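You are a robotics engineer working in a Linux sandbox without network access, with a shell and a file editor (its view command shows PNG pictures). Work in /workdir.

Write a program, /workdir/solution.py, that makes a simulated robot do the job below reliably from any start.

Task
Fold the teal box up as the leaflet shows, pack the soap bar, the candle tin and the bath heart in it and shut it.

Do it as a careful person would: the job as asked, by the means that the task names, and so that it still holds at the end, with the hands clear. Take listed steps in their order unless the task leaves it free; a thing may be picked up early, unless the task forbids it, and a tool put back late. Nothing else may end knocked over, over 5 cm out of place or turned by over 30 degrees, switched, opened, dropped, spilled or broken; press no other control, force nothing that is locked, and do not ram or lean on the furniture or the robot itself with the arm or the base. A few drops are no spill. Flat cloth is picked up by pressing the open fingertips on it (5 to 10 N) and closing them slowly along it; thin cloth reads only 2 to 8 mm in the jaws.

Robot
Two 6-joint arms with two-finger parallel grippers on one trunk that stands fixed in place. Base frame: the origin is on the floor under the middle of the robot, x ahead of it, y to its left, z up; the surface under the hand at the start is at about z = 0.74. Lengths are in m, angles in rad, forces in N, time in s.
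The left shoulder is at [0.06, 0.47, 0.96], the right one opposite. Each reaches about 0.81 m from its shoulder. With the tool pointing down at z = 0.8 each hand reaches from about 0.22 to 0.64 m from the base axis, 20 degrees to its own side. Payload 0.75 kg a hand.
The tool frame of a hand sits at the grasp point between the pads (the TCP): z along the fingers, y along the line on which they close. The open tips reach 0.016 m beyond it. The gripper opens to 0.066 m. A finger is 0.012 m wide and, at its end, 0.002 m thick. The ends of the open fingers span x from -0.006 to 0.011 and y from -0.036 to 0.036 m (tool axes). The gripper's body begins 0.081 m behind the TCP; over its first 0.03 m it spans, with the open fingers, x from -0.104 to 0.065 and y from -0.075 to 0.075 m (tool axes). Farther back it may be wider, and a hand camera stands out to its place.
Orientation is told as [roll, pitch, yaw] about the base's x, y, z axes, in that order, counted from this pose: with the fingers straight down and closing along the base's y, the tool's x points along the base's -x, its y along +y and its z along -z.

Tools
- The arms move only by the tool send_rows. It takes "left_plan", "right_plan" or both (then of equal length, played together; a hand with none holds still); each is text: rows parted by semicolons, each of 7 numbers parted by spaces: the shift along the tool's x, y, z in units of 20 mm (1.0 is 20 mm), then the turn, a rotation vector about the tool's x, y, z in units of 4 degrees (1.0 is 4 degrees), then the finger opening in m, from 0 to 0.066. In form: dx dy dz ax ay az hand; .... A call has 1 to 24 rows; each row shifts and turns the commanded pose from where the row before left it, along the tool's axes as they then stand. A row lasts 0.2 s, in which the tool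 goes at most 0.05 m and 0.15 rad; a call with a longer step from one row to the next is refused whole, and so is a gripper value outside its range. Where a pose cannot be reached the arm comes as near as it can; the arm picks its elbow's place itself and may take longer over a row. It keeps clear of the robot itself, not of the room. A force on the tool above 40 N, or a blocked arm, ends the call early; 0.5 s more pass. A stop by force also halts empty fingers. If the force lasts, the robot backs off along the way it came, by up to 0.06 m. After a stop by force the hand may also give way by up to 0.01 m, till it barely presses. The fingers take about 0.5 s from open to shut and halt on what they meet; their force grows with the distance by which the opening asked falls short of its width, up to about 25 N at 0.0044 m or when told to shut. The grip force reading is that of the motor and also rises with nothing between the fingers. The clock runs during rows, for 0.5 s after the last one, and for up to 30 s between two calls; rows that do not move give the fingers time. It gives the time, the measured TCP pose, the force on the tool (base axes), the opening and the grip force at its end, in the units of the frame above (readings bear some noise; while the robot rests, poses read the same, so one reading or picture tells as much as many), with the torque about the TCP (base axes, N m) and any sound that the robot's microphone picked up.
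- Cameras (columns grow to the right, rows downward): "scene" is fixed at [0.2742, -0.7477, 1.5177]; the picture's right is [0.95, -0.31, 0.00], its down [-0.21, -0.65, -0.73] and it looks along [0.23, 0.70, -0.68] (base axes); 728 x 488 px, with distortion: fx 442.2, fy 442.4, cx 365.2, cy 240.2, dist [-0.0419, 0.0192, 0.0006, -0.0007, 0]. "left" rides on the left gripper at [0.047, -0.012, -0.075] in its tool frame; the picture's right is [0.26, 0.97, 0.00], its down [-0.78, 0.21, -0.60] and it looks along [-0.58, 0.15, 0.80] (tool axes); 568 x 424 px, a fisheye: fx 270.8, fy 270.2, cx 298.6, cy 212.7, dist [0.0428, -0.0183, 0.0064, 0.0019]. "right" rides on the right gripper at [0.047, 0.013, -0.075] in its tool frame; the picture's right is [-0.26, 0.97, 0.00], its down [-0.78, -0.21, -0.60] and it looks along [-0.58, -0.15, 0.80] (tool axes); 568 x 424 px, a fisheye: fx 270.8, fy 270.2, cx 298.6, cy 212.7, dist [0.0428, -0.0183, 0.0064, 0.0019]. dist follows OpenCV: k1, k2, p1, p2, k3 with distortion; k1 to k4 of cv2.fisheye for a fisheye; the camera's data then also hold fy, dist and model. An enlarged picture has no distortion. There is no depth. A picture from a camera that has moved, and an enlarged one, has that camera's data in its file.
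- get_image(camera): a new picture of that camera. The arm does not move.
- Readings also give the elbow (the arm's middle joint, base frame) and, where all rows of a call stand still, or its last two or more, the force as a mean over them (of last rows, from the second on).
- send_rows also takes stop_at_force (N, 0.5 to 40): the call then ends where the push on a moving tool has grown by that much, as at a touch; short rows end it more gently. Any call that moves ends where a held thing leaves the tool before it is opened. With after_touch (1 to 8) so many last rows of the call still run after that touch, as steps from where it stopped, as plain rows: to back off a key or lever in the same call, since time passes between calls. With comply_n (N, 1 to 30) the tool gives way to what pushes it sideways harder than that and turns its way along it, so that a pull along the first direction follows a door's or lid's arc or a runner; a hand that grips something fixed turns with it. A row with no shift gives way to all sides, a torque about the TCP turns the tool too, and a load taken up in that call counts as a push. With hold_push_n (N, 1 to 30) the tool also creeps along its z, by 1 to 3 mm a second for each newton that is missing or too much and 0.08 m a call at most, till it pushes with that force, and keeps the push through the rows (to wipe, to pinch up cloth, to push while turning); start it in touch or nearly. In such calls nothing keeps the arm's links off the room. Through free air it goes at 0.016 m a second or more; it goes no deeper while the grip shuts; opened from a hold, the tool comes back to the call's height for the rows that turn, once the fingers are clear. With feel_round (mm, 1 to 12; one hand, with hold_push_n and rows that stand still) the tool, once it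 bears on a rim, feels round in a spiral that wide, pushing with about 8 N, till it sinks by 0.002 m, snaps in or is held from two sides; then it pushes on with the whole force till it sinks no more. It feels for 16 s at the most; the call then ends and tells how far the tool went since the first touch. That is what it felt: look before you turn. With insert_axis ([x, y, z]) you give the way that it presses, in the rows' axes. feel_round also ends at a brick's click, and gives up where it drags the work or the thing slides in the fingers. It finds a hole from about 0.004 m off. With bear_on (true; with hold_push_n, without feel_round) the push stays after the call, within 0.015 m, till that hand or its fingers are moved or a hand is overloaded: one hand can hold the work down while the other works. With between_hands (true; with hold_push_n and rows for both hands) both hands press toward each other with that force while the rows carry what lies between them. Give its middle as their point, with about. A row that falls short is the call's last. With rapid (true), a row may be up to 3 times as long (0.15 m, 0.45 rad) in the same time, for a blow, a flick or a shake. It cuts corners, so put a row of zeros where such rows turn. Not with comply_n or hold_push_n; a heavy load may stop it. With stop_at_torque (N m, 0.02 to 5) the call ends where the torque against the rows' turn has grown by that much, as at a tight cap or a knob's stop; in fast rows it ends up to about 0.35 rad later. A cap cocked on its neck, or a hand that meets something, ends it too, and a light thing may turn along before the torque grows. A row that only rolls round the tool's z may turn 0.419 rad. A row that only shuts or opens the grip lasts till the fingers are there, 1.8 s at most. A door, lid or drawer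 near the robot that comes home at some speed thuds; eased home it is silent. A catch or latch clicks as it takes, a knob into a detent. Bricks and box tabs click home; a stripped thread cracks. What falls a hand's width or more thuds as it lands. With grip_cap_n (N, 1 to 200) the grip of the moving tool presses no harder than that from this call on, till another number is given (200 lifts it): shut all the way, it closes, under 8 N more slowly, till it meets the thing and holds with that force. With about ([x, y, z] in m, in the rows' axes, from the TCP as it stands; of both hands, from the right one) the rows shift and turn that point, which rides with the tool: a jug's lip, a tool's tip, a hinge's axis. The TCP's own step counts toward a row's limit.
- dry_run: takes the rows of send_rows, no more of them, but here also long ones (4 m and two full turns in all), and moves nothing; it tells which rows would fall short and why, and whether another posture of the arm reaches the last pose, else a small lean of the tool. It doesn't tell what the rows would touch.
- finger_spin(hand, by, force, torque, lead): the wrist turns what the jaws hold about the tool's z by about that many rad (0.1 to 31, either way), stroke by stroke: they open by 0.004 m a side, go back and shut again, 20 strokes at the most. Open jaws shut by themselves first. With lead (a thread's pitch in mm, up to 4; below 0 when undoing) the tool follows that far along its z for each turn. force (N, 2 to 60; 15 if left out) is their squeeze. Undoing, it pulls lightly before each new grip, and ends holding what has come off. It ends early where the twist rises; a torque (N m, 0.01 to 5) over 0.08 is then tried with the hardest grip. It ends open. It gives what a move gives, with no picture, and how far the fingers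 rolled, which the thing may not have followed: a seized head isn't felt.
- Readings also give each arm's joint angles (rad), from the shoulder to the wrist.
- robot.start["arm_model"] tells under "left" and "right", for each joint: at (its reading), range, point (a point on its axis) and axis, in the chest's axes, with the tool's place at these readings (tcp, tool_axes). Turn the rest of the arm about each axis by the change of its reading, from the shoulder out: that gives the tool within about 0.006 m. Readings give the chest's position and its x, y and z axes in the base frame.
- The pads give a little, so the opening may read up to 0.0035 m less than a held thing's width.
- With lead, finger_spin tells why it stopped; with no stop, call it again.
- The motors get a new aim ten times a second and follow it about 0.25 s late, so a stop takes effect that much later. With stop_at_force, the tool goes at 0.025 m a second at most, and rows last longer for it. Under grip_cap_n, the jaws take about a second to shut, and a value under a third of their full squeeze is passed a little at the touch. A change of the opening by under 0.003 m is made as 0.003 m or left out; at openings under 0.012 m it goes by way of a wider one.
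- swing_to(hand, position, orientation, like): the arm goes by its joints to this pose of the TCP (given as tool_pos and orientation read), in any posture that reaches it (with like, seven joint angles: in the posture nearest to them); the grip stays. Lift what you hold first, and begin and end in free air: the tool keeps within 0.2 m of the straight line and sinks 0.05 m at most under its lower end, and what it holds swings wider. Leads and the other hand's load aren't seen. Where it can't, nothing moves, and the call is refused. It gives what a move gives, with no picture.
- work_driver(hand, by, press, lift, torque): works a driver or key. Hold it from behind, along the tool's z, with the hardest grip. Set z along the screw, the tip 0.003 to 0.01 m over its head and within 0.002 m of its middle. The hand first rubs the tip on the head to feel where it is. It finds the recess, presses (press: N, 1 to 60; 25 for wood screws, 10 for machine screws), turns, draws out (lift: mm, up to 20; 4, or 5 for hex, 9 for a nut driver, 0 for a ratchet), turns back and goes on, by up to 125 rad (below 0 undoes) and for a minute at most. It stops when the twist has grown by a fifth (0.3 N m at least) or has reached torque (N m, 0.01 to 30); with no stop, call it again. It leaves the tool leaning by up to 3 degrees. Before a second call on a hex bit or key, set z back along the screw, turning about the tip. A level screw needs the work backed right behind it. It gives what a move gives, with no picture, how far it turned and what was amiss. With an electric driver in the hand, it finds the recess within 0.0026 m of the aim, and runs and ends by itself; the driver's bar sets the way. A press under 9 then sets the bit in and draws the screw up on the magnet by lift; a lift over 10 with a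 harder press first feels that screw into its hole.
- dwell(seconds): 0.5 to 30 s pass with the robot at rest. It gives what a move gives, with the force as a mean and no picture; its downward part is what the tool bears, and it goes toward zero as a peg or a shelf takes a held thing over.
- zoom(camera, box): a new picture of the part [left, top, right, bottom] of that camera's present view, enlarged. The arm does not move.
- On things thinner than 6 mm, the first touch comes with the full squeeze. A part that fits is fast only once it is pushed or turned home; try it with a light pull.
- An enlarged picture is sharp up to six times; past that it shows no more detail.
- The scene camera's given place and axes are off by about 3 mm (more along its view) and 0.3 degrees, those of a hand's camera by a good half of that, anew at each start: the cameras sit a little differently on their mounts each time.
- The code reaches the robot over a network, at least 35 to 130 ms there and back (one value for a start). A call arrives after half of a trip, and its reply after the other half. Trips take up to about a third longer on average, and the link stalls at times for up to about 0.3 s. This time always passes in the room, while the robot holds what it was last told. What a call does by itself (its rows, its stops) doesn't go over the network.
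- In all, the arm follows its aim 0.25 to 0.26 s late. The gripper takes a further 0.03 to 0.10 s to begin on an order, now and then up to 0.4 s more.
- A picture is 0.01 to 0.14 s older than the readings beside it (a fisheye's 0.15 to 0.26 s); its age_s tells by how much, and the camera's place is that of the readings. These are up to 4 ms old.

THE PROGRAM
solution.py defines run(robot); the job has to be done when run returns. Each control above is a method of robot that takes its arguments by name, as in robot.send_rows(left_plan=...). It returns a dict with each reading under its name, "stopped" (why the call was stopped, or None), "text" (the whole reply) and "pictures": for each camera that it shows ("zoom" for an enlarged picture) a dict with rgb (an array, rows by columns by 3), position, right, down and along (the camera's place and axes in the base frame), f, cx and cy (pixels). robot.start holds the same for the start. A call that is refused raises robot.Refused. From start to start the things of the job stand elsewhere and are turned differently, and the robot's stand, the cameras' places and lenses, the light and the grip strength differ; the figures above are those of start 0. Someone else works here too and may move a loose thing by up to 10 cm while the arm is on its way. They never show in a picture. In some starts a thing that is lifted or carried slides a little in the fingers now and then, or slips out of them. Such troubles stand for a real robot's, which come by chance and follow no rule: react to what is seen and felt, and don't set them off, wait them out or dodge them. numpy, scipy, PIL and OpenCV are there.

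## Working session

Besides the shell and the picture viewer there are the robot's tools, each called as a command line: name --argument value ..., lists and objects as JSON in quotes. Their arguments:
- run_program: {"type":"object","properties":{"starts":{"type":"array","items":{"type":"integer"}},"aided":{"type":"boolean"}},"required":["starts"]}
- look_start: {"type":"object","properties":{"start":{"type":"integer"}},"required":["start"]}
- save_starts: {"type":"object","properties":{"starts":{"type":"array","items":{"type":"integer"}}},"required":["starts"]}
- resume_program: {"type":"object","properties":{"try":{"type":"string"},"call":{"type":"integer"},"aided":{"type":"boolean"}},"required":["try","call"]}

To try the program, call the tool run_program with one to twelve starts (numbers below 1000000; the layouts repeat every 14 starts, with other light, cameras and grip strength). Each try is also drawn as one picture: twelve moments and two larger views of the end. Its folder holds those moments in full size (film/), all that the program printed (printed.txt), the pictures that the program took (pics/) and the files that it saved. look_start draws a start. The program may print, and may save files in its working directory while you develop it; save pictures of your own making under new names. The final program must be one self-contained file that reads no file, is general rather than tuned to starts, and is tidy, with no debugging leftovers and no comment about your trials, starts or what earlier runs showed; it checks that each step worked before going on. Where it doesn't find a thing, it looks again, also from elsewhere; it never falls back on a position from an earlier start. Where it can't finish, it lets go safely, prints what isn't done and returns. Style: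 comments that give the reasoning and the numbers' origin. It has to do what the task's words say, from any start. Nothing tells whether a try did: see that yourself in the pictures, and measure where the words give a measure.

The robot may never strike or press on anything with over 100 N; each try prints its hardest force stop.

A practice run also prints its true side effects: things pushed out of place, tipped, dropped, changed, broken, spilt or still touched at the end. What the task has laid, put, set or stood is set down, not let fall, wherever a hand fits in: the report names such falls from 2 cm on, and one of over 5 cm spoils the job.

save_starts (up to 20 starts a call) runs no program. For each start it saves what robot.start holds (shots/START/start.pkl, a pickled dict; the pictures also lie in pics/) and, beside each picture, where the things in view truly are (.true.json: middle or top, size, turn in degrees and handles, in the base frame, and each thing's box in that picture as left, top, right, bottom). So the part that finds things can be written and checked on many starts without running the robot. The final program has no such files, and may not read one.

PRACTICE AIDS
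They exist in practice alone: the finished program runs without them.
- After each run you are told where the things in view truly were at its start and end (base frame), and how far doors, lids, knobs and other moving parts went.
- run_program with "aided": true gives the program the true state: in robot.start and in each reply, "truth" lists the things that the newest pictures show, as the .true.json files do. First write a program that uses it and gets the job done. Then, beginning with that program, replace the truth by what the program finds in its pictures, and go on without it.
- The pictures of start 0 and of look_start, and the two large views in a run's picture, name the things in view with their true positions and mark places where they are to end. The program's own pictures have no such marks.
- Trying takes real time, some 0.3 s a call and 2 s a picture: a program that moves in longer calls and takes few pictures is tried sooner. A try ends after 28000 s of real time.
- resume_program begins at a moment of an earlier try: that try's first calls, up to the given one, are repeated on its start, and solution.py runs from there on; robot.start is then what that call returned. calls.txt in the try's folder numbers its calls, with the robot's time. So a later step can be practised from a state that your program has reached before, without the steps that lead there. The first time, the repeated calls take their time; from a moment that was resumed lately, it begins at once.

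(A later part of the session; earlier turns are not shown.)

```bash
cd /workdir && cat new/d_planning.py
```

```text
# ---------------------------------------------------------------- planning

# From arm_model: shoulder to elbow, elbow to wrist, wrist to TCP, and the angle of the upper arm's kink.
UPPER_ARM, FOREARM, HAND, KINK = 0.3058, 0.300, 0.200, 0.1958
# Balls (x, y, z, radius in the tool's axes) round a shut finger, and round the gripper's body and camera.
FINGER = np.array([[3, 2, 8, 7], [3, 5, -8, 11], [2, 9, -28, 17], [1, 13, -54, 26]]) / 1000
BODY = np.array([[0, -55, -98, 22], [0, -18, -98, 22], [0, 18, -98, 22], [0, 55, -98, 22], [0, 0, -140, 44],
                 [0, 0, -190, 38], [-85, 16, -103, 30], [-85, -16, -103, 30], [-45, 0, -112, 26],
                 [47, 0, -80, 18]]) / 1000
FINGERS, BULK = np.s_[:8], np.s_[8:]
STAND = 0.175, 0.833     # the robot's own base plate overhangs the table up to this x, and is this high
LEANS = range(-45, 46, 5)


def shoulder(hand):
    return np.array([0.06, 0.47 * SIGN[hand], 0.96])


class Reach:
    """An arm along a path: its joint angles in closed form (elbow up, wrist down) and balls round hand and forearm."""

    def __init__(self, hand, path, held=0.):
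        p, R, gap = (np.array([pose[k] for pose in path]) for k in range(3))
        wrist = p - HAND * R[:, :, 2]
        x, y, z = (wrist - shoulder(hand)).T
        self.stretch = np.sqrt(x * x + y * y + z * z)
        d = np.clip(self.stretch, 0.1, UPPER_ARM + FOREARM - 1e-5)
        heading, slope = np.arctan2(y, x), np.arctan2(np.hypot(x, y), z)
        upper = slope - np.arccos((UPPER_ARM ** 2 + d * d - FOREARM ** 2) / (2 * UPPER_ARM * d))
        fore = slope + np.arccos((FOREARM ** 2 + d * d - UPPER_ARM ** 2) / (2 * FOREARM * d))
        M = np.einsum('nji,njk->nik', Rotation.from_euler('ZY', np.c_[heading, fore]).as_matrix(), R)
        s = -SIGN[hand]
        self.q = np.c_[s * heading, upper - KINK, fore - upper + KINK, s * np.arctan2(M[:, 1, 2], M[:, 0, 2]),
                       np.arccos(np.clip(M[:, 2, 2], -1, 1)), s * np.arctan2(M[:, 2, 1], -M[:, 2, 0])]
        elbow = shoulder(hand) + UPPER_ARM * np.c_[np.sin(upper) * np.cos(heading), np.sin(upper) * np.sin(heading),
                                                   np.cos(upper)]
        balls = np.tile(np.vstack([FINGER, FINGER * [1, -1, 1, 1], BODY] + [[0, 0, 0, held]] * (held > 0)),
                        (len(p), 1, 1))
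        balls[:, FINGERS, 1] += np.outer(gap / 2, np.repeat([1, -1], 4))
        forearm = wrist[:, None] + np.array([0.17, 0.34, 0.5, 0.7])[:, None] * (elbow - wrist)[:, None]
        self.centres = np.concatenate([p[:, None] + np.einsum('nij,nkj->nki', R, balls[..., :3]), forearm], 1)
        self.radii = np.r_[balls[0, :, 3], [0.036] * 4]

    def gap(self, distance, part=np.s_[:]):
        """At each pose, the least room to something that is given by its distance function."""
        return (distance(self.centres[:, part]) - self.radii[part]).min(1)

    def gap_to_arm(self, arm):
        """The least room to another arm, wherever each is on its path."""
        apart = cdist(self.centres.reshape(-1, 3), arm.centres.reshape(-1, 3))
        return (apart - np.tile(self.radii, len(self.q))[:, None] - np.tile(arm.radii, len(arm.q))).min()


def from_table(points):
    return points[..., 2] - TABLE


def from_stand(points):
    return np.linalg.norm(np.maximum(points[..., ::2] - STAND, 0), axis=-1)


def worry(margin):
    """0 with a margin of 1 or more; it grows as the margin shrinks, and leaps where the limit is passed."""
    return max(0, 1 - margin) ** 2 + 5 * (margin < 0)


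def finger_ways(hand, point, leans=(0, 10, 20, 30, 40, 50, 58)):
    """Ways to point shut fingers at a point, each with how much it is disliked: upright and unrolled is best."""
    ahead = compass(point - shoulder(hand))
    return [(lean / 150 + abs(roll) / 1000, pointing(ahead + aside, lean, roll)) for lean in leans
            for aside in ((-40, -20, 0, 20, 40) if lean else (-30, 0, 30)) for roll in (0, 90, -90, 160, -160)]


class Option(NamedTuple):
    dislike: float
    path: list       # some poses that stand for the whole move
    choice: object


class Planner:
    """Chooses among ways to do a move, and routes through the air, with what is known of the table."""

    def __init__(self, rig):
        self.rig, self.arms = rig, rig.arms
        self.box = Box([0.4, 0, 0])
        self.leaflet = self.table = None
        self.gifts = {}       # name: Find

    def on_table(self, points):
        """How far points lie inside the table's edges."""
        return sample(self.table, ((points - GRID[0, 0]) / CELL)[..., 1::-1])

    def from_leaflet(self, points):
        return self.leaflet.distance(points) if self.leaflet else np.ones(points.shape[:-1])

    def from_gifts(self, points, leave_out=()):
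        nearest = np.ones(points.shape[:-1])
        for name in self.gifts.keys() - set(leave_out):
            offset, gift = points - self.gifts[name].point, GIFTS[name]
            beyond = np.linalg.norm(offset[..., :2], axis=-1) - gift.radius, offset[..., 2] - gift.height
            nearest = np.minimum(nearest, np.hypot(*np.maximum(beyond, 0)))
        return nearest

    def margins(self, hand, path, box=None, touch=(), avoid=None):
        """How far a path keeps from each limit: 1 is ample, 0 is at the limit. The fingers may meet `touch`."""
        arm, box = Reach(hand, path), box or self.box
        q = np.degrees(arm.q)
        lying = [name for name in PANELS if box.axes(name)[2, 2] > 0.95]
        margins = {
            'stretched arm': (0.600 - arm.stretch.max()) / 0.025,
            'straight wrist': (q[:, 4].min() - 12) / 14,
            'bent wrist': (121 - q[:, 4].max()) / 10,
            'rolled wrist': (170 - np.abs(q[:, [3, 5]]).max()) / 20,
            'wrist flip': (150 - np.abs(np.diff(q, axis=0)).max(initial=0)) / 60,
            'shoulder': (67 - q[:, 1].max()) / 8,
            'table': (arm.gap(from_table, BULK).min() - 0.003) / 0.015,
            # The robot's own guard against touching itself reckons with open fingers.
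            'stand': (Reach(hand, [pose.opened(OPEN) for pose in path]).gap(from_stand).min() - 0.015) / 0.016,
            'leaflet': (arm.gap(self.from_leaflet).min() - 0.005) / 0.02,
            'gifts': (arm.gap(lambda x: self.from_gifts(x, touch)).min() + 0.002) / 0.008,
            'box': (arm.gap(box.distance, BULK).min() - 0.003) / 0.015,
            'box at fingers': (arm.gap(lambda x: box.distance(x, [*lying, *touch]), FINGERS).min() + 0.001) / 0.008}
        if avoid:
            margins['other arm'] = (arm.gap_to_arm(Reach(other(hand), avoid)) - 0.012) / 0.025
        return margins

    def cost(self, hand, option, *limits, **named):
        return option.dislike + sum(map(worry, self.margins(hand, option.path, *limits, **named).values()))

    def best(self, hand, options, *limits, **named):
        return min(options, key=lambda option: self.cost(hand, option, *limits, **named)).choice

    def best_pair(self, hand, options, helpers, box=None, touch=(), helper_touch=()):
        """A choice for one hand and one for the other that keep clear of each other."""
        lists = []
        for who, candidates, may_touch in ((hand, options, touch), (other(hand), helpers, helper_touch)):
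            ranked = sorted(((self.cost(who, x, box, may_touch), x) for x in candidates), key=lambda x: x[0])
            lists.append([(cost, Reach(who, option.path), option.choice) for cost, option in ranked[:60]])
        a, b = min(itertools.product(*lists),
                   key=lambda x: x[0][0] + x[1][0] + worry((x[0][1].gap_to_arm(x[1][1]) - 0.012) / 0.025))
        return a[2], b[2]

    def home(self, hand):
        """High over the box's end, with the camera looking along the box between the open fingers."""
        over_lid = self.box.axes('floor')[1, 1] * SIGN[hand] > 0
        y, z = (0.21, 1.0) if not over_lid else (0.28, 1.0) if self.box['back'] < 20 else (0.38, 1.05)
        return Pose(np.array([0.36, y * SIGN[hand], z]), pointing(-97 * SIGN[hand], 5), OPEN)

    def joint_line(self, start, goal):
        """Poses for both hands from one pair to another, straight in joint space."""
        q = {hand: Reach(hand, [start[hand], goal[hand]]).q for hand in HANDS}
        parts = np.linspace(0, 1, int(max(np.abs(b - a).max() for a, b in q.values()) / 0.09) + 2)[1:-1]
        return {hand: [(goal[hand] if np.allclose(a, b) else self.arms[hand].chain.pose(a + (b - a) * part))
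                       .opened(start[hand].gap + (goal[hand].gap - start[hand].gap) * part) for part in parts]
                + [goal[hand]] for hand, (a, b) in q.items()}

    def room(self, paths, moving, held):
        """At each step: the room between the hands, and from each moving hand to all else."""
        left, right = arms = [Reach(hand, paths[hand], held * (hand in moving)) for hand in HANDS]
        between = np.linalg.norm(left.centres[:, :, None] - right.centres[:, None], axis=-1)
        rooms = [(between - left.radii[:, None] - right.radii).min((1, 2)) - 0.012]
        for hand, arm in zip(HANDS, arms):
            if hand in moving:
                rooms += [arm.gap(from_stand) - 0.008, arm.gap(self.from_leaflet) - 0.008, arm.gap(from_table),
                          arm.gap(self.from_gifts), arm.gap(self.box.distance)]
        return np.array(rooms).T

    def detours(self, now, end, moving):
        """Lists of stops on the way from one pair of poses to another, the simplest first."""
        yield []
        for hand in moving:
            yield [{**now, hand: end[hand]}]
        for height in (0.13, 0.18, 0.24):
            yield [{**poses, **{hand: poses[hand].above(max(0, TABLE + height - poses[hand].p[2])) for hand in moving}}
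                   for poses in (now, end)]
        homes = {hand: self.home(hand).opened(now[hand].gap) for hand in moving}
        for hand in moving:
            yield [{**now, hand: homes[hand]}, {**end, hand: homes[hand]}]
        yield [{**now, **homes}]
        for shift in itertools.product((0, 0.08, -0.08, 0.16), (0, 0.1, -0.1), (0.04, 0.1, 0.16)):
            yield [{**now, **{hand: now[hand].towards(end[hand], 0.5).moved(np.multiply(shift, [1, SIGN[hand], 1]))
                              for hand in moving}}]

    def route(self, goals, held=0.):
        """The first route that keeps 6 mm clear of everything, or as clear as its ends allow; else the clearest."""
        now = {hand: arm.goal() for hand, arm in self.arms.items()}
        end, moving, routes = {**now, **goals}, list(goals), []
        for stops in self.detours(now, end, moving):
            if any(Reach(hand, [stop[hand]]).stretch[0] > 0.6 for stop in stops for hand in moving):
                continue
            legs = [self.joint_line(a, b) for a, b in zip([now] + stops, stops + [end])]
            paths = {hand: [now[hand]] + [pose for leg in legs for pose in leg[hand]] for hand in HANDS}
            room = self.room(paths, moving, held)
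            points = np.array([[pose.p for pose in paths[hand]] for hand in moving])
            from_start, from_end = (np.linalg.norm(points - points[:, [k]], axis=-1).min(0)[:, None] for k in (0, -1))
            wanted = np.minimum(0.006, np.minimum(room[0] + 0.3 * from_start, room[-1] + 0.3 * from_end))
            routes.append(((wanted - room).max(), legs))
            if routes[-1][0] < 0.002:
                break
        return min(routes, key=lambda route: route[0])
```

```bash
cd /workdir && sed -n 1,330p new/e_hands.py
```

```text
# ---------------------------------------------------------------- what the hands do

HOLD = 22                      # N on the box, enough to keep it still against a fold
GENTLE, FULL = 12, 200         # grip limits: for a single board or a gift, and none
GRIP_HEIGHT = 0.004            # of the fingertips over a gift's underside
FRONT = ('front', 'top', 'inner')


class Hands(Planner):
    """The single operations. Each says in `expected` what it should do to the creases, for the next look to check."""

    def __init__(self, rig):
        super().__init__(rig)
        self.expected = {}
        self.alarms = 0
        self.pried = Counter()      # tries at each panel
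        self.lifted = Counter()     # from 2 on, a panel stands high enough to be swept up
        self.slid = None       # goal, start and aim of the last slide
        self.lid_hand = self.front_hand = None
        self.near = 1          # the sign of u on the robot's side of the box

    def picture(self, name):
        view = self.rig.picture(name)
        if self.leaflet:
            view.ignore(self.leaflet.outline())
        if 'candle tin' in self.gifts:
            view.hide(self.gifts['candle tin'].point, GIFTS['candle tin'])
        return view

    def travel(self, goals, held=0.):
        lack, legs = self.route(goals, held)
        if lack > 0.02:
            raise Trouble('there is no clear way for the hands')
        for leg in legs:
            paths = {}
            for hand in goals:
                now, end = self.arms[hand].goal(), leg[hand][-1]
                if sum(now.apart(end)) + abs(now.gap - end.gap) > 0.001:
                    paths[hand] = leg[hand]
            if paths:
                # A hand camera's picture is a quarter of a second old, so the hand has to have settled by then.
                self.rig.move(paths, speed=0.22, spin=0.7, rest=leg is legs[-1], carrying=held > 0)

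    def approach(self, goals):
        """Travel to just before a touch, and make sure there that nothing has been moved meanwhile."""
        self.travel(goals)
        view = self.picture(max(goals, key=lambda hand: goals[hand].gap))
        self.check_box(view)
        if self.note_gifts([view]):
            raise Trouble('a gift has been moved')

    def check_box(self, view, tolerance=0.009):
        # After two false alarms in a row, the look from above that followed each of them is trusted.
        if self.alarms < 2 and wrongness([view], self.box, tolerance) > 0.012:
            self.alarms += 1
            raise Trouble('the box is not where it was')

    def let_up(self, *hands):
        """Straight up from where the hands truly are, so that a push does not turn into a drag."""
        self.rig.move({hand: self.arms[hand].tool().opened(self.arms[hand].goal().gap).above(0.08) for hand in hands},
                      speed=0.2, learn=False)

    # ------------------------------------------------------------ holding and sliding

    def holding(self, spot, R, force=HOLD, box=None):
        point = (box or self.box).at(*spot, 1.5) + UP * corner_drop(R)
        return tip_at(point, R).pushing(point, -UP * force)

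    def holds(self, hand, spots):
        """Options for pressing shut fingers on one of some spots, the first being the best."""
        return [Option(dislike + 0.1 * k, [self.holding(spot, R)], (spot, R))
                for k, spot in enumerate(spots) for dislike, R in finger_ways(hand, self.box.at(*spot))]

    def slide(self, goal):
        """A fingertip on the floor and one on the lid: rubber grips card better than card grips the table."""
        start, weights = self.box.pose, np.square([1, 1, 0.12])     # the fingertips are 0.12 m from their middle
        aim = goal
        if self.slid and np.allclose(self.slid[0], goal):
            # The fingertips slip a little. Aim beyond the goal as much as the last slide fell short, within bounds.
            done, tried = start - self.slid[1], self.slid[2] - self.slid[1]
            share = np.clip(done * weights @ tried / (tried * weights @ tried + 1e-9), 0.4, 1)
            aim = goal + np.clip((goal - start) * (1 / share - 1), [-0.025, -0.025, -0.15], [0.012, 0.025, 0.15])
        boxes = [self.box.placed(pose) for pose in np.linspace(start, aim, 5)]
        hands = self.front_hand, self.lid_hand
        spots = ([('floor', u, v) for u in (0, -40, 40) for v in (-30, 20)],
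                 [('lid', u, v) for u in (0, -40, 40) for v in (200, 260)] + [('back', -65 * self.near, 120)])
        options = [[Option(x.dislike, [self.holding(*x.choice, 0, box) for box in boxes[::4]], x.choice)
                    for x in self.holds(hand, places)] for hand, places in zip(hands, spots)]
        paths = {hand: [self.holding(*choice, 8, box) for box in boxes]
                 for hand, choice in zip(hands, self.best_pair(hands[0], *options, touch=PANELS, helper_touch=PANELS))}
        self.approach({hand: path[0].above(0.07) for hand, path in paths.items()})
        self.rig.move({hand: path[0].above(0.003) for hand, path in paths.items()})
        self.rig.move({hand: path[0] for hand, path in paths.items()})
        self.box, self.slid = self.box.placed(goal), (goal.copy(), start, aim)
        # The table drags with about 2.5 N a hand, which would leave the soft arms a centimetre behind.
        self.rig.move({hand: [pose.pushing(pose.p, 2.5 * unit(path[-1].p - path[0].p)) for pose in path[1:]]
                       for hand, path in paths.items()}, speed=0.05, rest=1)
        self.let_up(*hands)

    def shift_tray(self, goal):
        """Once the front wall is locked, it makes a handle."""
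        hand, boxes = self.front_hand, [self.box.placed(pose) for pose in np.linspace(self.box.pose, goal, 3)]
        paths = [(abs(lean) / 60, [tip_at(box.at('floor', u, -88, 33), closing(box.axes('floor')[:, 1], lean, flip), 0.04)
                                   for box in boxes]) for u in (0, 45, -45) for lean in LEANS for flip in (1, -1)]
        path = self.best(hand, [Option(dislike, path, path) for dislike, path in paths], touch=PANELS)
        self.approach({hand: path[0].above(0.07)})
        self.rig.move({hand: path[0]})
        self.rig.move({hand: path[0].opened(0)}, rest=4, cap=GENTLE)
        self.move_packed(boxes[-1])
        self.rig.move({hand: [pose.opened(0) for pose in path]}, speed=0.05, rest=1, learn=False)
        self.rig.move({hand: path[-1]}, rest=2, learn=False)
        self.let_up(hand)

    # ------------------------------------------------------------ flat panels

    def pry(self, hand, name, places, roll=36):
        """Lift the edge of a flat panel, under which no finger fits.

        One finger presses on the board just inside the crease, the other closes on the panel's cut edge; rolling the
        hand about the first finger then levers the panel up, and it stays at about 15 degrees.
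        """
        depth = depth_of(name) + (depth_of('inner') - 0.003 if name == 'top' else 0)     # the tabs do not count
        span = min(depth + 0.011, 0.060)
        wide, tight = min(OPEN, span + 0.008), span - 0.008
        # The outer finger has to be lower by the board's thickness, or 3 degrees. The hand's true tilt is known to
        # about a degree, so further tries vary it.
        tilt = (3, 3, 2, 3.7)[self.pried[name] % 4]

        def pose(choice, angle, height, gap, inner=0, outer=0):
            along, lean, flip = choice
            crease, out, _ = self.box.crease(name, along)
            c, s = cos_sin(angle - tilt)
            inward = -out * c - UP * s
            R = closing(inward, lean, flip)
            point = np.r_[crease[:2], TABLE + 2 * HALF + height + corner_drop(R, -inward)] + out * (depth - span)
            return tip_at(point, R, gap, -inward).pushing(point, -UP * inner).pushing(point - inward * gap, -UP * outer)

        options = [Option(abs(lean) / 20 + 0.1 * k, [pose((along, lean, flip), x, 0, wide) for x in (0, roll / 2, roll)],
                          (along, lean, flip)) for k, along in enumerate(places) for lean in LEANS for flip in (1, -1)]
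        choice = self.best(hand, options, touch=(name, 'inner'), avoid=[self.arms[other(hand)].goal()])
        self.approach({hand: pose(choice, 0, 0.07, wide)})
        self.expected = {'top': 2, 'inner': 13} if name == 'top' else {name: 15}
        # Each short call lets the arm learn its sag, as the finger has to meet an edge only 3 mm high.
        for height in (0.006, 0.003, 0.002):
            self.rig.move({hand: pose(choice, 0, height, wide)})
        self.pried[name] += 1
        self.rig.move({hand: pose(choice, 0, 0, wide, 19, 3)}, speed=0.02)
        # The fingertip's very end grips poorly, so squeeze as hard as the friction under the other finger allows.
        self.rig.move({hand: pose(choice, 0, 0, span, 23, 3).opened(tight)}, rest=4, cap=18)
        width = self.arms[hand].width
        self.rig.move({hand: [pose(choice, x, 0, width - 0.002 * x / roll, 25).opened(tight)
                              for x in np.linspace(3, roll, 8)]}, spin=0.25, rest=2)
        # Jaws that have closed in have slipped off the edge. That leaves a few degrees, from which a second go holds.
        self.lifted[name] += 1 if self.arms[hand].width < width - 0.0065 else 2
        width = self.arms[hand].width
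        self.rig.move({hand: [pose(choice, roll, 0, width, 8).opened(tight), pose(choice, roll, 0.002, width + 0.003, 3),
                              pose(choice, roll, 0.02, wide), pose(choice, roll, 0.07, wide)]}, speed=0.2, learn=False)

    def sweeping(self, name, choice, angles):
        """The pad of the outer finger behind a panel at each of these angles, the jaws open."""
        along, lean, flip = choice
        crease, out, up = self.box.crease(name, along)
        R, depth, path = closing(out, lean, flip, -up), depth_of(name), []
        for angle in angles:
            c, s = cos_sin(angle)
            radial, behind = out * c + up * s, out * s - up * c
            if angle < 90:      # the panel's edge rides on the pad
                edge = crease + radial * depth + behind * HALF
                point = edge - up * min(0.013 - 0.004 * angle / 90, edge[2] - TABLE - 0.002 - corner_drop(R))
            else:               # the fingertip rides on the panel
                point = crease + radial * (depth - 0.009) + behind * HALF - up * corner_drop(R) * c
            # Towards the end a side wall needs more force, as it carries its ears down on to the blank.
            force = np.interp(angle, [110, 142, 158], [5, 11, 20]) if 'side' in name else 5
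            # At first it is friction that lifts the edge, for which the pad has to press on it.
            path.append(tip_at(point, R, OPEN, -out)
                        .pushing(point, -behind * force - out * np.interp(angle, [20, 50], [5, 0])))
        return path

    def sweep(self, name, places, spots, peak, rest):
        """Fold a pried panel over to `peak`, from where it springs back to about `rest`."""
        hand, helper, start = self.lid_hand, self.front_hand, self.box[name] if self.box[name] > 40 else 13
        crease, out, _ = self.box.crease(name)
        options = [Option(abs(lean) / 60 + 0.1 * k, self.sweeping(name, (along, lean, flip), [5, 70, 110, peak]),
                          (along, lean, flip)) for k, along in enumerate(places) for lean in LEANS for flip in (1, -1)]
        choice, held = self.best_pair(hand, options, self.holds(helper, spots), self.box.folded({name: 90}), (name,))
        path, hold = self.sweeping(name, choice, np.r_[start:peak - 5:12, peak]), self.holding(*held)
        first = path[0].slack().moved(out * 0.008)
        self.approach({hand: first.above(0.06), helper: hold.above(0.07)})
        self.expected, self.lifted[name] = {name: rest}, 0
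        self.rig.move({hand: first, helper: hold.above(0.003)})
        self.rig.move({hand: first, helper: hold})
        self.rig.move({hand: path}, speed=0.06, rest=2)
        if 'side' in name:
            self.expected.update({end + name[-1]: -40 for end in ('front ear', 'back ear')})
            # The ears resist, so go by the angle that the finger has truly reached.
            for more in range(3, 19, 3):
                offset = self.arms[hand].tip(-out) - crease
                if np.degrees(np.arctan2(offset[2], offset @ out)) > peak + 6 or np.linalg.norm(self.arms[hand].force) > 28:
                    break
                self.rig.move({hand: self.sweeping(name, choice, [peak + more])}, speed=0.03, rest=1)
            self.rig.wait(4)     # held for a while, a crease keeps about 8 degrees more
        back = [pose.slack() for pose in self.sweeping(name, choice, [peak - 15, 120, 100, 80])]
        self.rig.move({hand: back + [back[-1].moved(out * 0.012), back[-1].moved(out * 0.012 + UP * 0.04)]}, learn=False)
        self.let_up(helper)

    def fold_ear(self, name):
        """Shut fingers circle the ear's crease, while the other hand pinches the side wall and presses it down."""
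        hand = self.front_hand if 'front' in name else self.lid_hand
        helper, side, end = other(hand), 'side' + name[-1], -1 if 'front' in name else 1
        crease, out, inward = self.box.folded({side: 90}).crease(name)
        start, peak = self.box[name] - 35, 160 if self.box[name] > 55 else 149

        def arc(R, angles):
            path = []
            for angle in angles:
                c, s = cos_sin(angle)
                point = crease + UP * 0.02 + 0.042 * (out * c + inward * s)
                force = (inward * c - out * s) * 6 * np.clip(angle / 70, 0, 1)
                path.append(Pose(point - R[:, 0] * TIP_X, R).pushing(point, force))
            return path

        def brace(along, lean, flip):
            point, across, _ = self.box.crease(side, along)
            R = closing(across, lean, flip)
            point = point + UP * (HALF + corner_drop(R))
            return tip_at(point, R).pushing(point, -UP * HOLD)

        options = [Option(dislike, arc(R, np.linspace(start, peak, 5)), R)
                   for dislike, R in finger_ways(hand, crease, (0, 10, 20, 30))]
        braces = [(abs(lean) / 80 + 0.15 * k, brace(-end * along, lean, flip))
                  for k, along in enumerate((10, 30, 50)) for lean in LEANS for flip in (1, -1)]
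        R, hold = self.best_pair(hand, options, [Option(dislike, [x.opened(0.034)], x) for dislike, x in braces],
                                 None, (name, side), (side,))
        path, astride = arc(R, np.linspace(start, peak, 14)), hold.opened(0.034).above(0.004)
        self.approach({hand: path[0].above(0.04), helper: astride.above(0.07)})
        self.expected = {name: 92}
        self.rig.move({hand: path[0], helper: astride})
        self.rig.move({helper: hold.above(0.003)}, rest=2, cap=15)
        self.rig.move({helper: hold})
        self.rig.move({hand: path}, speed=0.07, rest=4)
        back = [pose.slack() for pose in arc(R, (peak - 24, 95, 60))]
        self.rig.move({hand: back + [back[-1].above(0.05)]}, speed=0.12, learn=False)
        self.rig.move({helper: astride}, learn=False, cap=FULL)
        self.let_up(helper)

    # ------------------------------------------------------------ the double front wall

    def ploughing(self, choice, steps, slope=35):
        """The outer finger, sloped like a wedge, at (mm out from the front crease, mm high, push)."""
        along, _, flip = choice
        crease, out, _ = self.box.crease('front', along)
        c, s = cos_sin(slope)
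        inward = -out * c + UP * s
        R = closing(inward, 0, flip)
        points = [(crease + out * far / 1000 + UP * (high / 1000 - HALF + corner_drop(R, inward)), push)
                  for far, high, push in steps]
        return [tip_at(point, R, OPEN, inward).pushing(point, -out * push) for point, push in points]

    def rolling(self, choice, angles):
        """The inner finger turns the inner wall over by these angles, while the outer one backs the front wall."""
        along, lean, flip = choice
        crease, out, _ = self.box.crease('front', along)
        path = []
        for angle in angles:
            turned = max(angle, 20)
            (c, s), (c2, s2) = cos_sin(turned), cos_sin(turned / 2)
            # Of two creases only 7 mm apart the weaker would take the whole fold. Pushed close by them, the first
            # has much the longer lever, and folds until it meets the ears; then the second follows.
            lever = np.interp(angle, [30, 120, 150, 180], [0.010, 0.018, 0.034, 0.044])
            point = (crease + UP * depth_of('front') + depth_of('top') * (UP * c2 - out * s2)
                     + lever * (UP * c - out * s) + HALF * (out * c + UP * s))
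            # The raised wall has sprung back by half, so the finger starts well outside.
            point += (out * 0.08 - UP * 0.014) * (turned - angle) / 20
            c, s = cos_sin(np.interp(angle, [60, 90, 120, 150], [52, 35, 15, 0]))
            inward = -out * c + UP * s
            gap = 0.036 if angle <= 60 else ((crease - point) @ out + HALF) / c
            pose = tip_at(point, closing(inward, lean * np.clip((angle - 75) / 75, 0, 1), flip), gap, -inward)
            push = np.interp(angle, [20, 60, 90, 120, 150, 180], [0, 6, 13, 13, 8, 6])
            path.append(pose.opened(gap - np.interp(angle, [100, 150], [0, 0.003]))
                        .pushing(point, -UP * push - out * 5 * (angle > 0)))
        return path

    @staticmethod
    def across(ridge, R, force=0):
        """Leaning fingers laid over the top of a wall."""
        return tip_at(ridge + unit(R[:, 2] * [1, 1, 0]) * 0.011, R).pushing(ridge, -UP * force)

    def roll_front(self):
        """Raise the front wall, roll its inner half over the ears and press the tabs into their slots."""
        hand, helper = self.front_hand, self.lid_hand
        out, along = self.box.crease('front')[1], 45 * self.near
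        done, chain = self.box.folded(dict.fromkeys(FRONT, 90)), FRONT + ('front earL', 'front earR')
        plough = [(119, 1, 0), (101, 1, 2), (97, 12, 3), (89, 24, 4), (45, 27, 6), (20, 36, 8), (1.5, 42, 9)]

        def whole(choice):
            return self.ploughing(choice, plough[::2]) + self.rolling(choice, [0, 60, 120, 180])

        options = [Option(self.cost(hand, Option(abs(lean) / 100, whole((along, lean, flip)), None), done, chain),
                          self.rolling((along, lean, flip), [180]), (along, lean, flip))
                   for lean in range(-30, 31, 5) for flip in (1, -1)]
        ways = [(abs(aside) / 100 + (58 - lean) / 50, self.box.at('floor', -u * self.near, -88, 55),
                 pointing(compass(out) + aside, lean)) for u in (45, 65) for aside in range(-30, 31, 15) for lean in (50, 58)]
        choice, presser = self.best_pair(hand, options, [Option(x[0], [self.across(*x[1:])], x[1:]) for x in ways],
                                         done, chain, chain + ('sideL', 'sideR'))
        spots = [('floor', along, v) for v in (40, 55, 20)]
        hold = self.holding(*self.best(helper, self.holds(helper, spots), done, avoid=whole(choice)))
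        parts = [self.rolling(choice, angles) for angles in ((0, 20, 40, 60), (75, 90), (105, 120), (135, 150))]
        flat = self.box['front'] < 25
        if self.box['top'] + self.box['inner'] > 70:
            # A roll that has not locked hangs half open over the ears: raise it from behind, and go on from there.
            parts[:2] = [self.ploughing(choice, [(75, 25, 0), (25, 30, 4), (1.5, 38, 6)], 52)]
        first = self.ploughing(choice, plough)[0] if flat else parts[0][0]
        self.approach({hand: first.above(0.06), helper: hold.above(0.07)})
        self.expected, self.lifted['top'] = {'front': 90, 'top': 85, 'inner': 95}, 0
        self.rig.move({hand: first, helper: hold.above(0.003)})
        self.rig.move({hand: first, helper: hold})
        if flat:
            self.rig.move({hand: self.ploughing(choice, plough)}, speed=0.08, rest=3)
            back = self.ploughing(choice, [(25, 40, 0), (60, 50, 0), (100, 75, 0), (140, 75, 0)])
            self.rig.move({hand: back + [parts[0][0].moved(out * 0.01 + UP * 0.03), parts[0][0]]}, learn=False, rest=2)
        self.rig.clicks = 0
        for part in parts:
            self.rig.move({hand: part}, speed=0.05, rest=2, cap=FULL)
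        self.seat_tabs(self.rolling(choice, [180])[0].slack(), *presser)

    def seat_tabs(self, pose, ridge, R):
        """Pinch the two walls together, low down, so that the tabs slide over the floor and click into their slots."""
        hand, helper = self.front_hand, self.lid_hand
        crease, out, _ = self.box.crease('front')
```

```bash
cd /workdir && sed -n 330,620p new/e_hands.py
```

```text
        def pinch(gap, pull, inward=0.):
            self.rig.move({hand: pose.moved(-out * inward).opened(gap).pushing(pose.p, -UP * pull)}, rest=5, learn=False)

        pinch(0.028, 4, inward=0.009)
        for _ in range(3):
            pinch(0, 0)
            if self.arms[hand].width < 0.01:     # three boards are 9 mm thick
                break
            pinch(self.arms[hand].width + 0.004, -4)
        self.let_up(helper)
        if not self.rig.clicks:
            # The squeeze carries the tabs just past their slots: press on the wall's top, and work them to and fro.
            self.box = self.box.folded(self.expected)
            ridge = ridge + out * ((self.arms[hand].tip() - crease) @ out + 0.0033)
            over = self.across(ridge, R)
            self.travel({helper: over.moved(UP * 0.025 - out * 0.05)})
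            self.rig.move({helper: [over.moved(UP * 0.012 - out * 0.02), over.above(0.008)]})
            for force, gap in itertools.product((14, 24), (0.0125, 0, 0.0125)):
                if not self.rig.clicks:
                    self.rig.move({helper: self.across(ridge, R, force)}, rest=2)
                    pinch(gap, 0)
            self.let_up(helper)
        # Wide open, as a wall that springs back would wedge itself between the fingers.
        self.rig.move({hand: pose.moved(out * 0.012 + UP * 0.004).opened(OPEN)}, rest=3, cap=FULL, learn=False)
        self.let_up(hand)

    # ------------------------------------------------------------ back wall and lid

    def lift_lid(self):
        """Pinch the flap and swing the lid up once, so that it stays high enough for a finger to get under it."""
        hand, helper = self.lid_hand, self.front_hand

        def swing(choice, totals, gap):
            # The back wall's crease takes two thirds of the swing.
            boxes = [self.box.folded(back=0.65 * total, lid=0.35 * total) for total in totals]
            return [tip_at(box.at('flap', 0, 337), closing(box.axes('flap')[:, 2], *choice, -box.axes('flap')[:, 1]), gap)
                    for box in boxes]

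        start, peak = self.box.lid_angle, 60
        options = [Option(abs(lean) / 60, swing((lean, flip), (start, peak / 2, peak), 0.03), (lean, flip))
                   for lean in LEANS for flip in (1, -1)]
        choice, held = self.best_pair(hand, options, self.holds(helper, [('floor', 0, v) for v in (20, 0, -20)]),
                                      None, ('flap',))
        first, hold = swing(choice, [start], 0.03)[0], self.holding(*held)
        self.approach({hand: first.moved(-first.R[:, 2] * 0.05), helper: hold.above(0.08)})
        self.expected = {'back': 12, 'lid': 0}
        self.rig.move({hand: first, helper: hold.above(0.003)})
        self.rig.move({hand: first, helper: hold})
        self.rig.move({hand: first.opened(0)}, rest=5, cap=GENTLE)
        self.rig.move({hand: swing(choice, np.linspace(start + 5, peak, 8), 0)}, rest=4, learn=False)
        self.rig.move({hand: swing(choice, np.linspace(peak - 8, 20, 5), 0)}, learn=False)
        last = swing(choice, [20], 0.04)[0]
        self.rig.move({hand: last}, rest=3, cap=FULL, learn=False)
        self.rig.move({hand: last.moved(-last.R[:, 2] * 0.05)}, learn=False)
        self.let_up(helper)

    def behind_lid(self, choice, totals, force=2):
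        """A fingertip on the lid's outside; pushed there, the back wall rises first and then the lid tips over."""
        path = []
        for total in totals:
            back = np.interp(total, [0, 55, 110], [0, 36, 90])
            box = self.box.folded(back=back, lid=total - back)
            normal, R = box.axes('lid')[:, 2], pointing(choice[0], np.interp(total, [110, 180], [58, 40]), choice[1])
            # Under a low lid the hand fits only at its end; later the finger slides in, to make room for the other.
            point = box.at('lid', 0, np.interp(total, [112, 145], [298, 215]), -1.5)
            point -= normal * 0.0052 * abs(normal @ R[:, 0])
            path.append(tip_at(point, R).pushing(point, normal * force))
        return path

    def push_lid(self, peak, rolls):
        """Push back wall and lid up to a sum of `peak` degrees, with the other hand clamping the front wall."""
        hand, helper = self.lid_hand, self.front_hand
        ahead, start = self.box.crease('front')[1], self.box.lid_angle
        ways = [(aside, (compass(ahead) + aside, roll)) for aside in range(-30, 31, 15) for roll in rolls]
        choice = self.best(hand, [Option(abs(aside) / 100, self.behind_lid(way, [start - 5, 60, 110, peak]), way)
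                                  for aside, way in ways], Box(self.box.pose))
        ridge = self.box.at('floor', 0, -88, 54)
        clamps = [(abs(aside) / 100 + (58 - lean) / 50, self.across(ridge, pointing(compass(-ahead) + aside, lean, roll), 18))
                  for aside in range(-30, 31, 15) for lean in (50, 58) for roll in (0, 45, -45, 90, -90)]
        clamp = self.best(helper, [Option(dislike, [pose], pose) for dislike, pose in clamps],
                          self.box.folded(back=90, lid=62), FRONT)
        first = self.behind_lid(choice, [start - 5], 0)[0]
        away = first.moved(-ahead * 0.06)
        self.approach({hand: away.above(0.06 if start < 30 else 0), helper: clamp.above(0.06)})
        self.expected = {'back': 36, 'lid': 7}
        self.rig.move({hand: away, helper: clamp.above(0.006)})
        self.rig.move({helper: clamp}, rest=1)
        self.rig.move({hand: [first] + self.behind_lid(choice, np.linspace(start, peak, 12))})
        return choice, clamp

    def raise_back(self):
        choice, _ = self.push_lid(112, (0, 90, -90))
        self.rig.wait(4)
        back = self.behind_lid(choice, np.linspace(105, 45, 7), 0)
        self.rig.move({self.lid_hand: back + [back[-1].moved(self.box.axes('floor')[:, 1] * 0.05)]}, learn=False)
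        self.let_up(self.front_hand)

    def astride(self, flip, lid, flap, depth, gap=0.052):
        """One fingertip on the lid, the other on the flap, `depth` mm from its crease."""
        box = self.box.folded(back=90, lid=lid, flap=flap)
        on_flap, along_lid = box.at('flap', 0, 315.6 + depth, -1.5), -box.axes('lid')[:, 1]
        to_lid = box.at('lid', 0, 315.6, -1.5) - on_flap
        to_lid -= along_lid * (to_lid @ along_lid)
        line = unit(to_lid + along_lid * np.sqrt(gap ** 2 - to_lid @ to_lid))
        return tip_at(on_flap, closing(line, 0, flip), gap, line).pushing(on_flap, box.axes('flap')[:, 2] * 3 * (flap > 80))

    def shut(self):
        """Bring the lid down and tuck the flap in, which then holds it by springing against the front wall.

        The flap clears that wall only when bent past 100 degrees. Pushing it so would open the back wall, so the lid
        hand backs that while the other takes the lid's front corner between its jaws.
        """
        hand, helper = self.lid_hand, self.front_hand
        ahead, flap = self.box.crease('front')[1], self.box['flap']
        steps = [(62, flap - 25, 33, 0.062), (68, flap - 10, 33, 0.056), (70, flap, 33), (70, max(85, flap), 33),
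                 (71, 106, 32), (75, 106, 28), (80, 104, 22)]
        choice, clamp = self.push_lid(150, (90, -90))
        self.box = self.box.folded(back=90, lid=58)
        self.expected = {'back': 88, 'lid': 92, 'flap': 88}
        self.rig.move({helper: [clamp.above(0.012), clamp.moved(UP * 0.04 + ahead * 0.07)]}, learn=False)
        flip = self.best(helper, [Option(0, [self.astride(flip, *step) for step in steps], flip) for flip in (1, -1)],
                         touch=PANELS)
        path = [self.astride(flip, *step) for step in steps]
        self.travel({helper: path[0].above(0.035)})
        self.rig.move({helper: path[0]}, speed=0.05)
        R = pointing(choice[0], 50, choice[1])
        point = self.box.at('back', 0, 130, -1.5) - ahead * 0.0052 * abs(ahead @ R[:, 0])
        backstop = tip_at(point, R).pushing(point, ahead * 2)
        self.rig.move({hand: [self.arms[hand].goal().moved(UP * 0.015 - ahead * 0.02),
                              backstop.moved(UP * 0.045 - ahead * 0.03), backstop.moved(-ahead * 0.015)]}, learn=False)
        self.rig.move({hand: backstop}, speed=0.04, rest=1)
        for part in (path[1:3], path[3:5], path[5:6], path[6:]):
            self.rig.move({helper: part}, speed=0.04, rest=3)
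        self.press_home(np.sign(path[0].R[:, 1] @ -ahead))
        self.rig.move({hand: backstop.moved(-ahead * 0.03)}, learn=False)

    def level(self, flip, height=0., force=0):
        """With one fingertip on the front wall's top, the other cannot press the lid in deeper than level."""
        ahead, wall = self.box.crease('front')[1], self.box.at('floor', 0, -87, 53)
        pose = tip_at(wall + UP * height, closing(-ahead, 0, flip), 0.052, -ahead)
        return pose.pushing(wall - ahead * 0.052, -UP * force)

    def press_home(self, flip=None):
        """Press the lid level, and hold it there while its creases settle."""
        hand = self.front_hand
        if flip is None:
            flip = self.best(hand, [Option(0, [self.level(flip)], flip) for flip in (1, -1)], touch=PANELS)
            self.approach({hand: self.level(flip, 0.07)})
            self.rig.move({hand: self.level(flip, 0.035)})
        self.expected = {'back': 88, 'lid': 92, 'flap': 88}
        for height, force in ((0.005, 4), (0, 15)):
            self.rig.move({hand: self.level(flip, height, force)}, speed=0.04, rest=3)
        self.rig.wait(12)
        self.box = self.box.folded(self.expected)
        self.let_up(hand)

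    # ------------------------------------------------------------ the gifts

    def plan_carry(self, name, found, place, line, hands=HANDS):
        """Cost, hand and poses to take a gift and to put it at a place, there closing along `line` if one is given."""
        gift, plans = GIFTS[name], []

        def grip(point, along, lean, flip, gap):
            R = closing(along, lean, flip)
            return tip_at(point + UP * (GRIP_HEIGHT + corner_drop(R)), R, gap)

        hands = [hand for hand in hands if found.point[1] * SIGN[hand] > -0.1] or hands
        for hand, taken, lean, flip in itertools.product(hands, found.lines, range(-24, 25, 8), (1, -1)):
            for laid in [taken] if line is None else [line, -line]:
                take, put = grip(found.point, taken, lean, flip, OPEN), grip(place, laid, lean, flip, gift.width + 0.008)
                # Once over the gift, the hand had better not turn round.
                dislike = abs(lean) / 60 + 0.3 * take.apart(self.arms[hand].goal())[1] * self.hovers(hand, found.point)
                plans.append((self.cost(hand, Option(dislike, [take, put], None), touch=(name,),
                                        avoid=[self.arms[other(hand)].goal()]), hand, take, put))
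        return min(plans, key=lambda plan: plan[0])

    def hovers(self, hand, point):
        return np.linalg.norm(self.arms[hand].goal().p - point) < 0.17

    def is_free(self, name, spot, room):
        """Whether a gift can stand at a spot with so much room to the other gifts, the box and the table's edge."""
        room += GIFTS[name].radius
        return min(self.from_gifts(spot, (name,)), self.box.distance(spot), self.on_table(spot),
                   self.from_leaflet(spot), spot[0] - STAND[0]) > room

    def sight(self, hand, name, pose):
        """Look at a gift from over a pose. Gives the view, and whether the gift lay where it was believed to."""
        self.travel({hand: pose.opened(OPEN).above(TABLE + 0.11 - pose.p[2])})
        view, believed = self.picture(hand), self.gifts.pop(name).point
        seen = find_gift(view, name, believed)
        if seen is None:
            raise Trouble(f'the {name} is not where it was')
        self.gifts[name] = seen
        return view, np.linalg.norm(seen.point - believed) < 0.015

    def better_spot(self, name, place, line, cost):
        """A spot close by to which a gift can be slid, and from which it is much easier to carry; or None."""
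        found, half = self.gifts[name], GIFTS[name].width / 2
        for far in (0.04, 0.07, 0.1):
            ways = [found.point + far * np.r_[cos_sin(angle), 0] for angle in range(0, 360, 30)]
            plans = [(self.plan_carry(name, found._replace(point=spot), place, line)[0], spot) for spot in ways
                     if self.is_free(name, spot, half - GIFTS[name].radius)
                     and self.from_gifts((spot + found.point) / 2, (name,)) > half]
            lowest, spot = min(plans, key=lambda plan: plan[0], default=(cost, None))
            if lowest < min(cost - 1, 1 + 20 * far):
                return spot
        return None

    def drag(self, name, spot):
        """Slide a gift with a fingertip on its top; shut fingers reach further than jaws that have to be square to it."""
        hand = 'left' if self.gifts[name].point[1] > 0 else 'right'

        def path(R):
            tops = np.linspace(self.gifts[name].point, spot, 4) + UP * (GIFTS[name].height + corner_drop(R))
            return [tip_at(top, R).pushing(top, -UP * 5) for top in tops]

        R = self.best(hand, [Option(dislike, path(R)[::3], R) for dislike, R in finger_ways(hand, spot)], touch=(name,))
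        if self.sight(hand, name, path(R)[0])[1]:
            self.rig.move({hand: path(R)[0].above(0.03)}, rest=2)
            self.rig.move({hand: path(R)[0].above(0.003)})
            self.rig.move({hand: path(R)[:1] + path(R)}, speed=0.04, rest=1)
            self.let_up(hand)
            self.gifts[name] = self.gifts[name]._replace(point=spot)

    def grips(self, hand, name):
        return self.arms[hand].width > 0.7 * GIFTS[name].width and self.arms[hand].squeeze > 3

    def carry(self, name, place, line=None):
        cost, hand, take, put = self.plan_carry(name, self.gifts[name], place, line)
        spot = self.better_spot(name, place, line, cost) if cost > 1.8 else None
        if spot is not None:
            return self.drag(name, spot)
        arm = self.arms[hand]
        for _ in range(4):
            view, still = self.sight(hand, name, take)
            if line is not None:
                self.check_box(view, 0.014)
            cost, _, take, put = self.plan_carry(name, self.gifts[name], place, line, [hand])
            if still:
                break
        self.travel({hand: take.above(0.07)})
        self.rig.move({hand: take.above(0.033)})
        # Only a little way at first, so that a finger that lands on the gift does not press hard.
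        for height, allowed in ((GIFTS[name].height - 0.013, 0.005), (0, 0.008)):
            self.rig.move({hand: take.above(height)}, speed=0.06, learn=False)
            if arm.tool().p[2] > take.p[2] + height + allowed:
                raise Trouble(f'a finger came down on the {name}')
        self.rig.move({hand: take.opened(0)}, rest=6, cap=GENTLE, learn=False)
        if not self.grips(hand, name):
            raise Trouble(f'the jaws missed the {name}')
        del self.gifts[name]
        try:
            self.set_down(hand, name, put, line is not None)
        except Trouble:
            if self.grips(hand, name):
                self.set_down(hand, name, take, False)
            raise
        # The picture has the last word, as a gift may have slid in the fingers.
        self.gifts[name] = find_gift(self.picture(hand), name, place) or Find(place, [put.R[:, 1]], 1.)

    def set_down(self, hand, name, put, check_box):
        """Bring the held gift to a pose, just over the height of the walls, lower it until it stands and let go."""
        def check():
            if not self.grips(hand, name):
                raise Trouble(f'the {name} slipped out of the fingers')

        arm, put = self.arms[hand], put.opened(0)
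        self.rig.move({hand: arm.goal().above(max(0, put.p[2] + 0.075 - arm.goal().p[2]))}, learn=False, carrying=True)
        check()
        self.travel({hand: put.above(0.075)}, GIFTS[name].radius)
        check()
        if check_box:
            view = self.picture(hand)
            view.hide(arm.tip(), GIFTS[name])
            self.check_box(view, 0.014)
            # The gift may have slid in the fingers, so look for it as if it stood on the table.
            foot = np.r_[arm.tip()[:2], TABLE]
            view.camera = view.camera.above(TABLE + GRIP_HEIGHT + corner_drop(put.R) - arm.tip()[2])
            seen = find_gift(view, name, foot)
            if seen and np.linalg.norm(seen.point - foot) < 0.025:
                put = put.moved(foot - seen.point)
                self.rig.move({hand: put.above(0.07)}, carrying=True)
        self.rig.move({hand: put.above(0.01)}, carrying=True)
        self.rig.move({hand: put.above(0.001)}, speed=0.03, rest=1, learn=False, carrying=True)
        check()
        self.rig.move({hand: put.opened(arm.width + 0.008)}, rest=2, cap=FULL, learn=False)
        self.let_up(hand)
```

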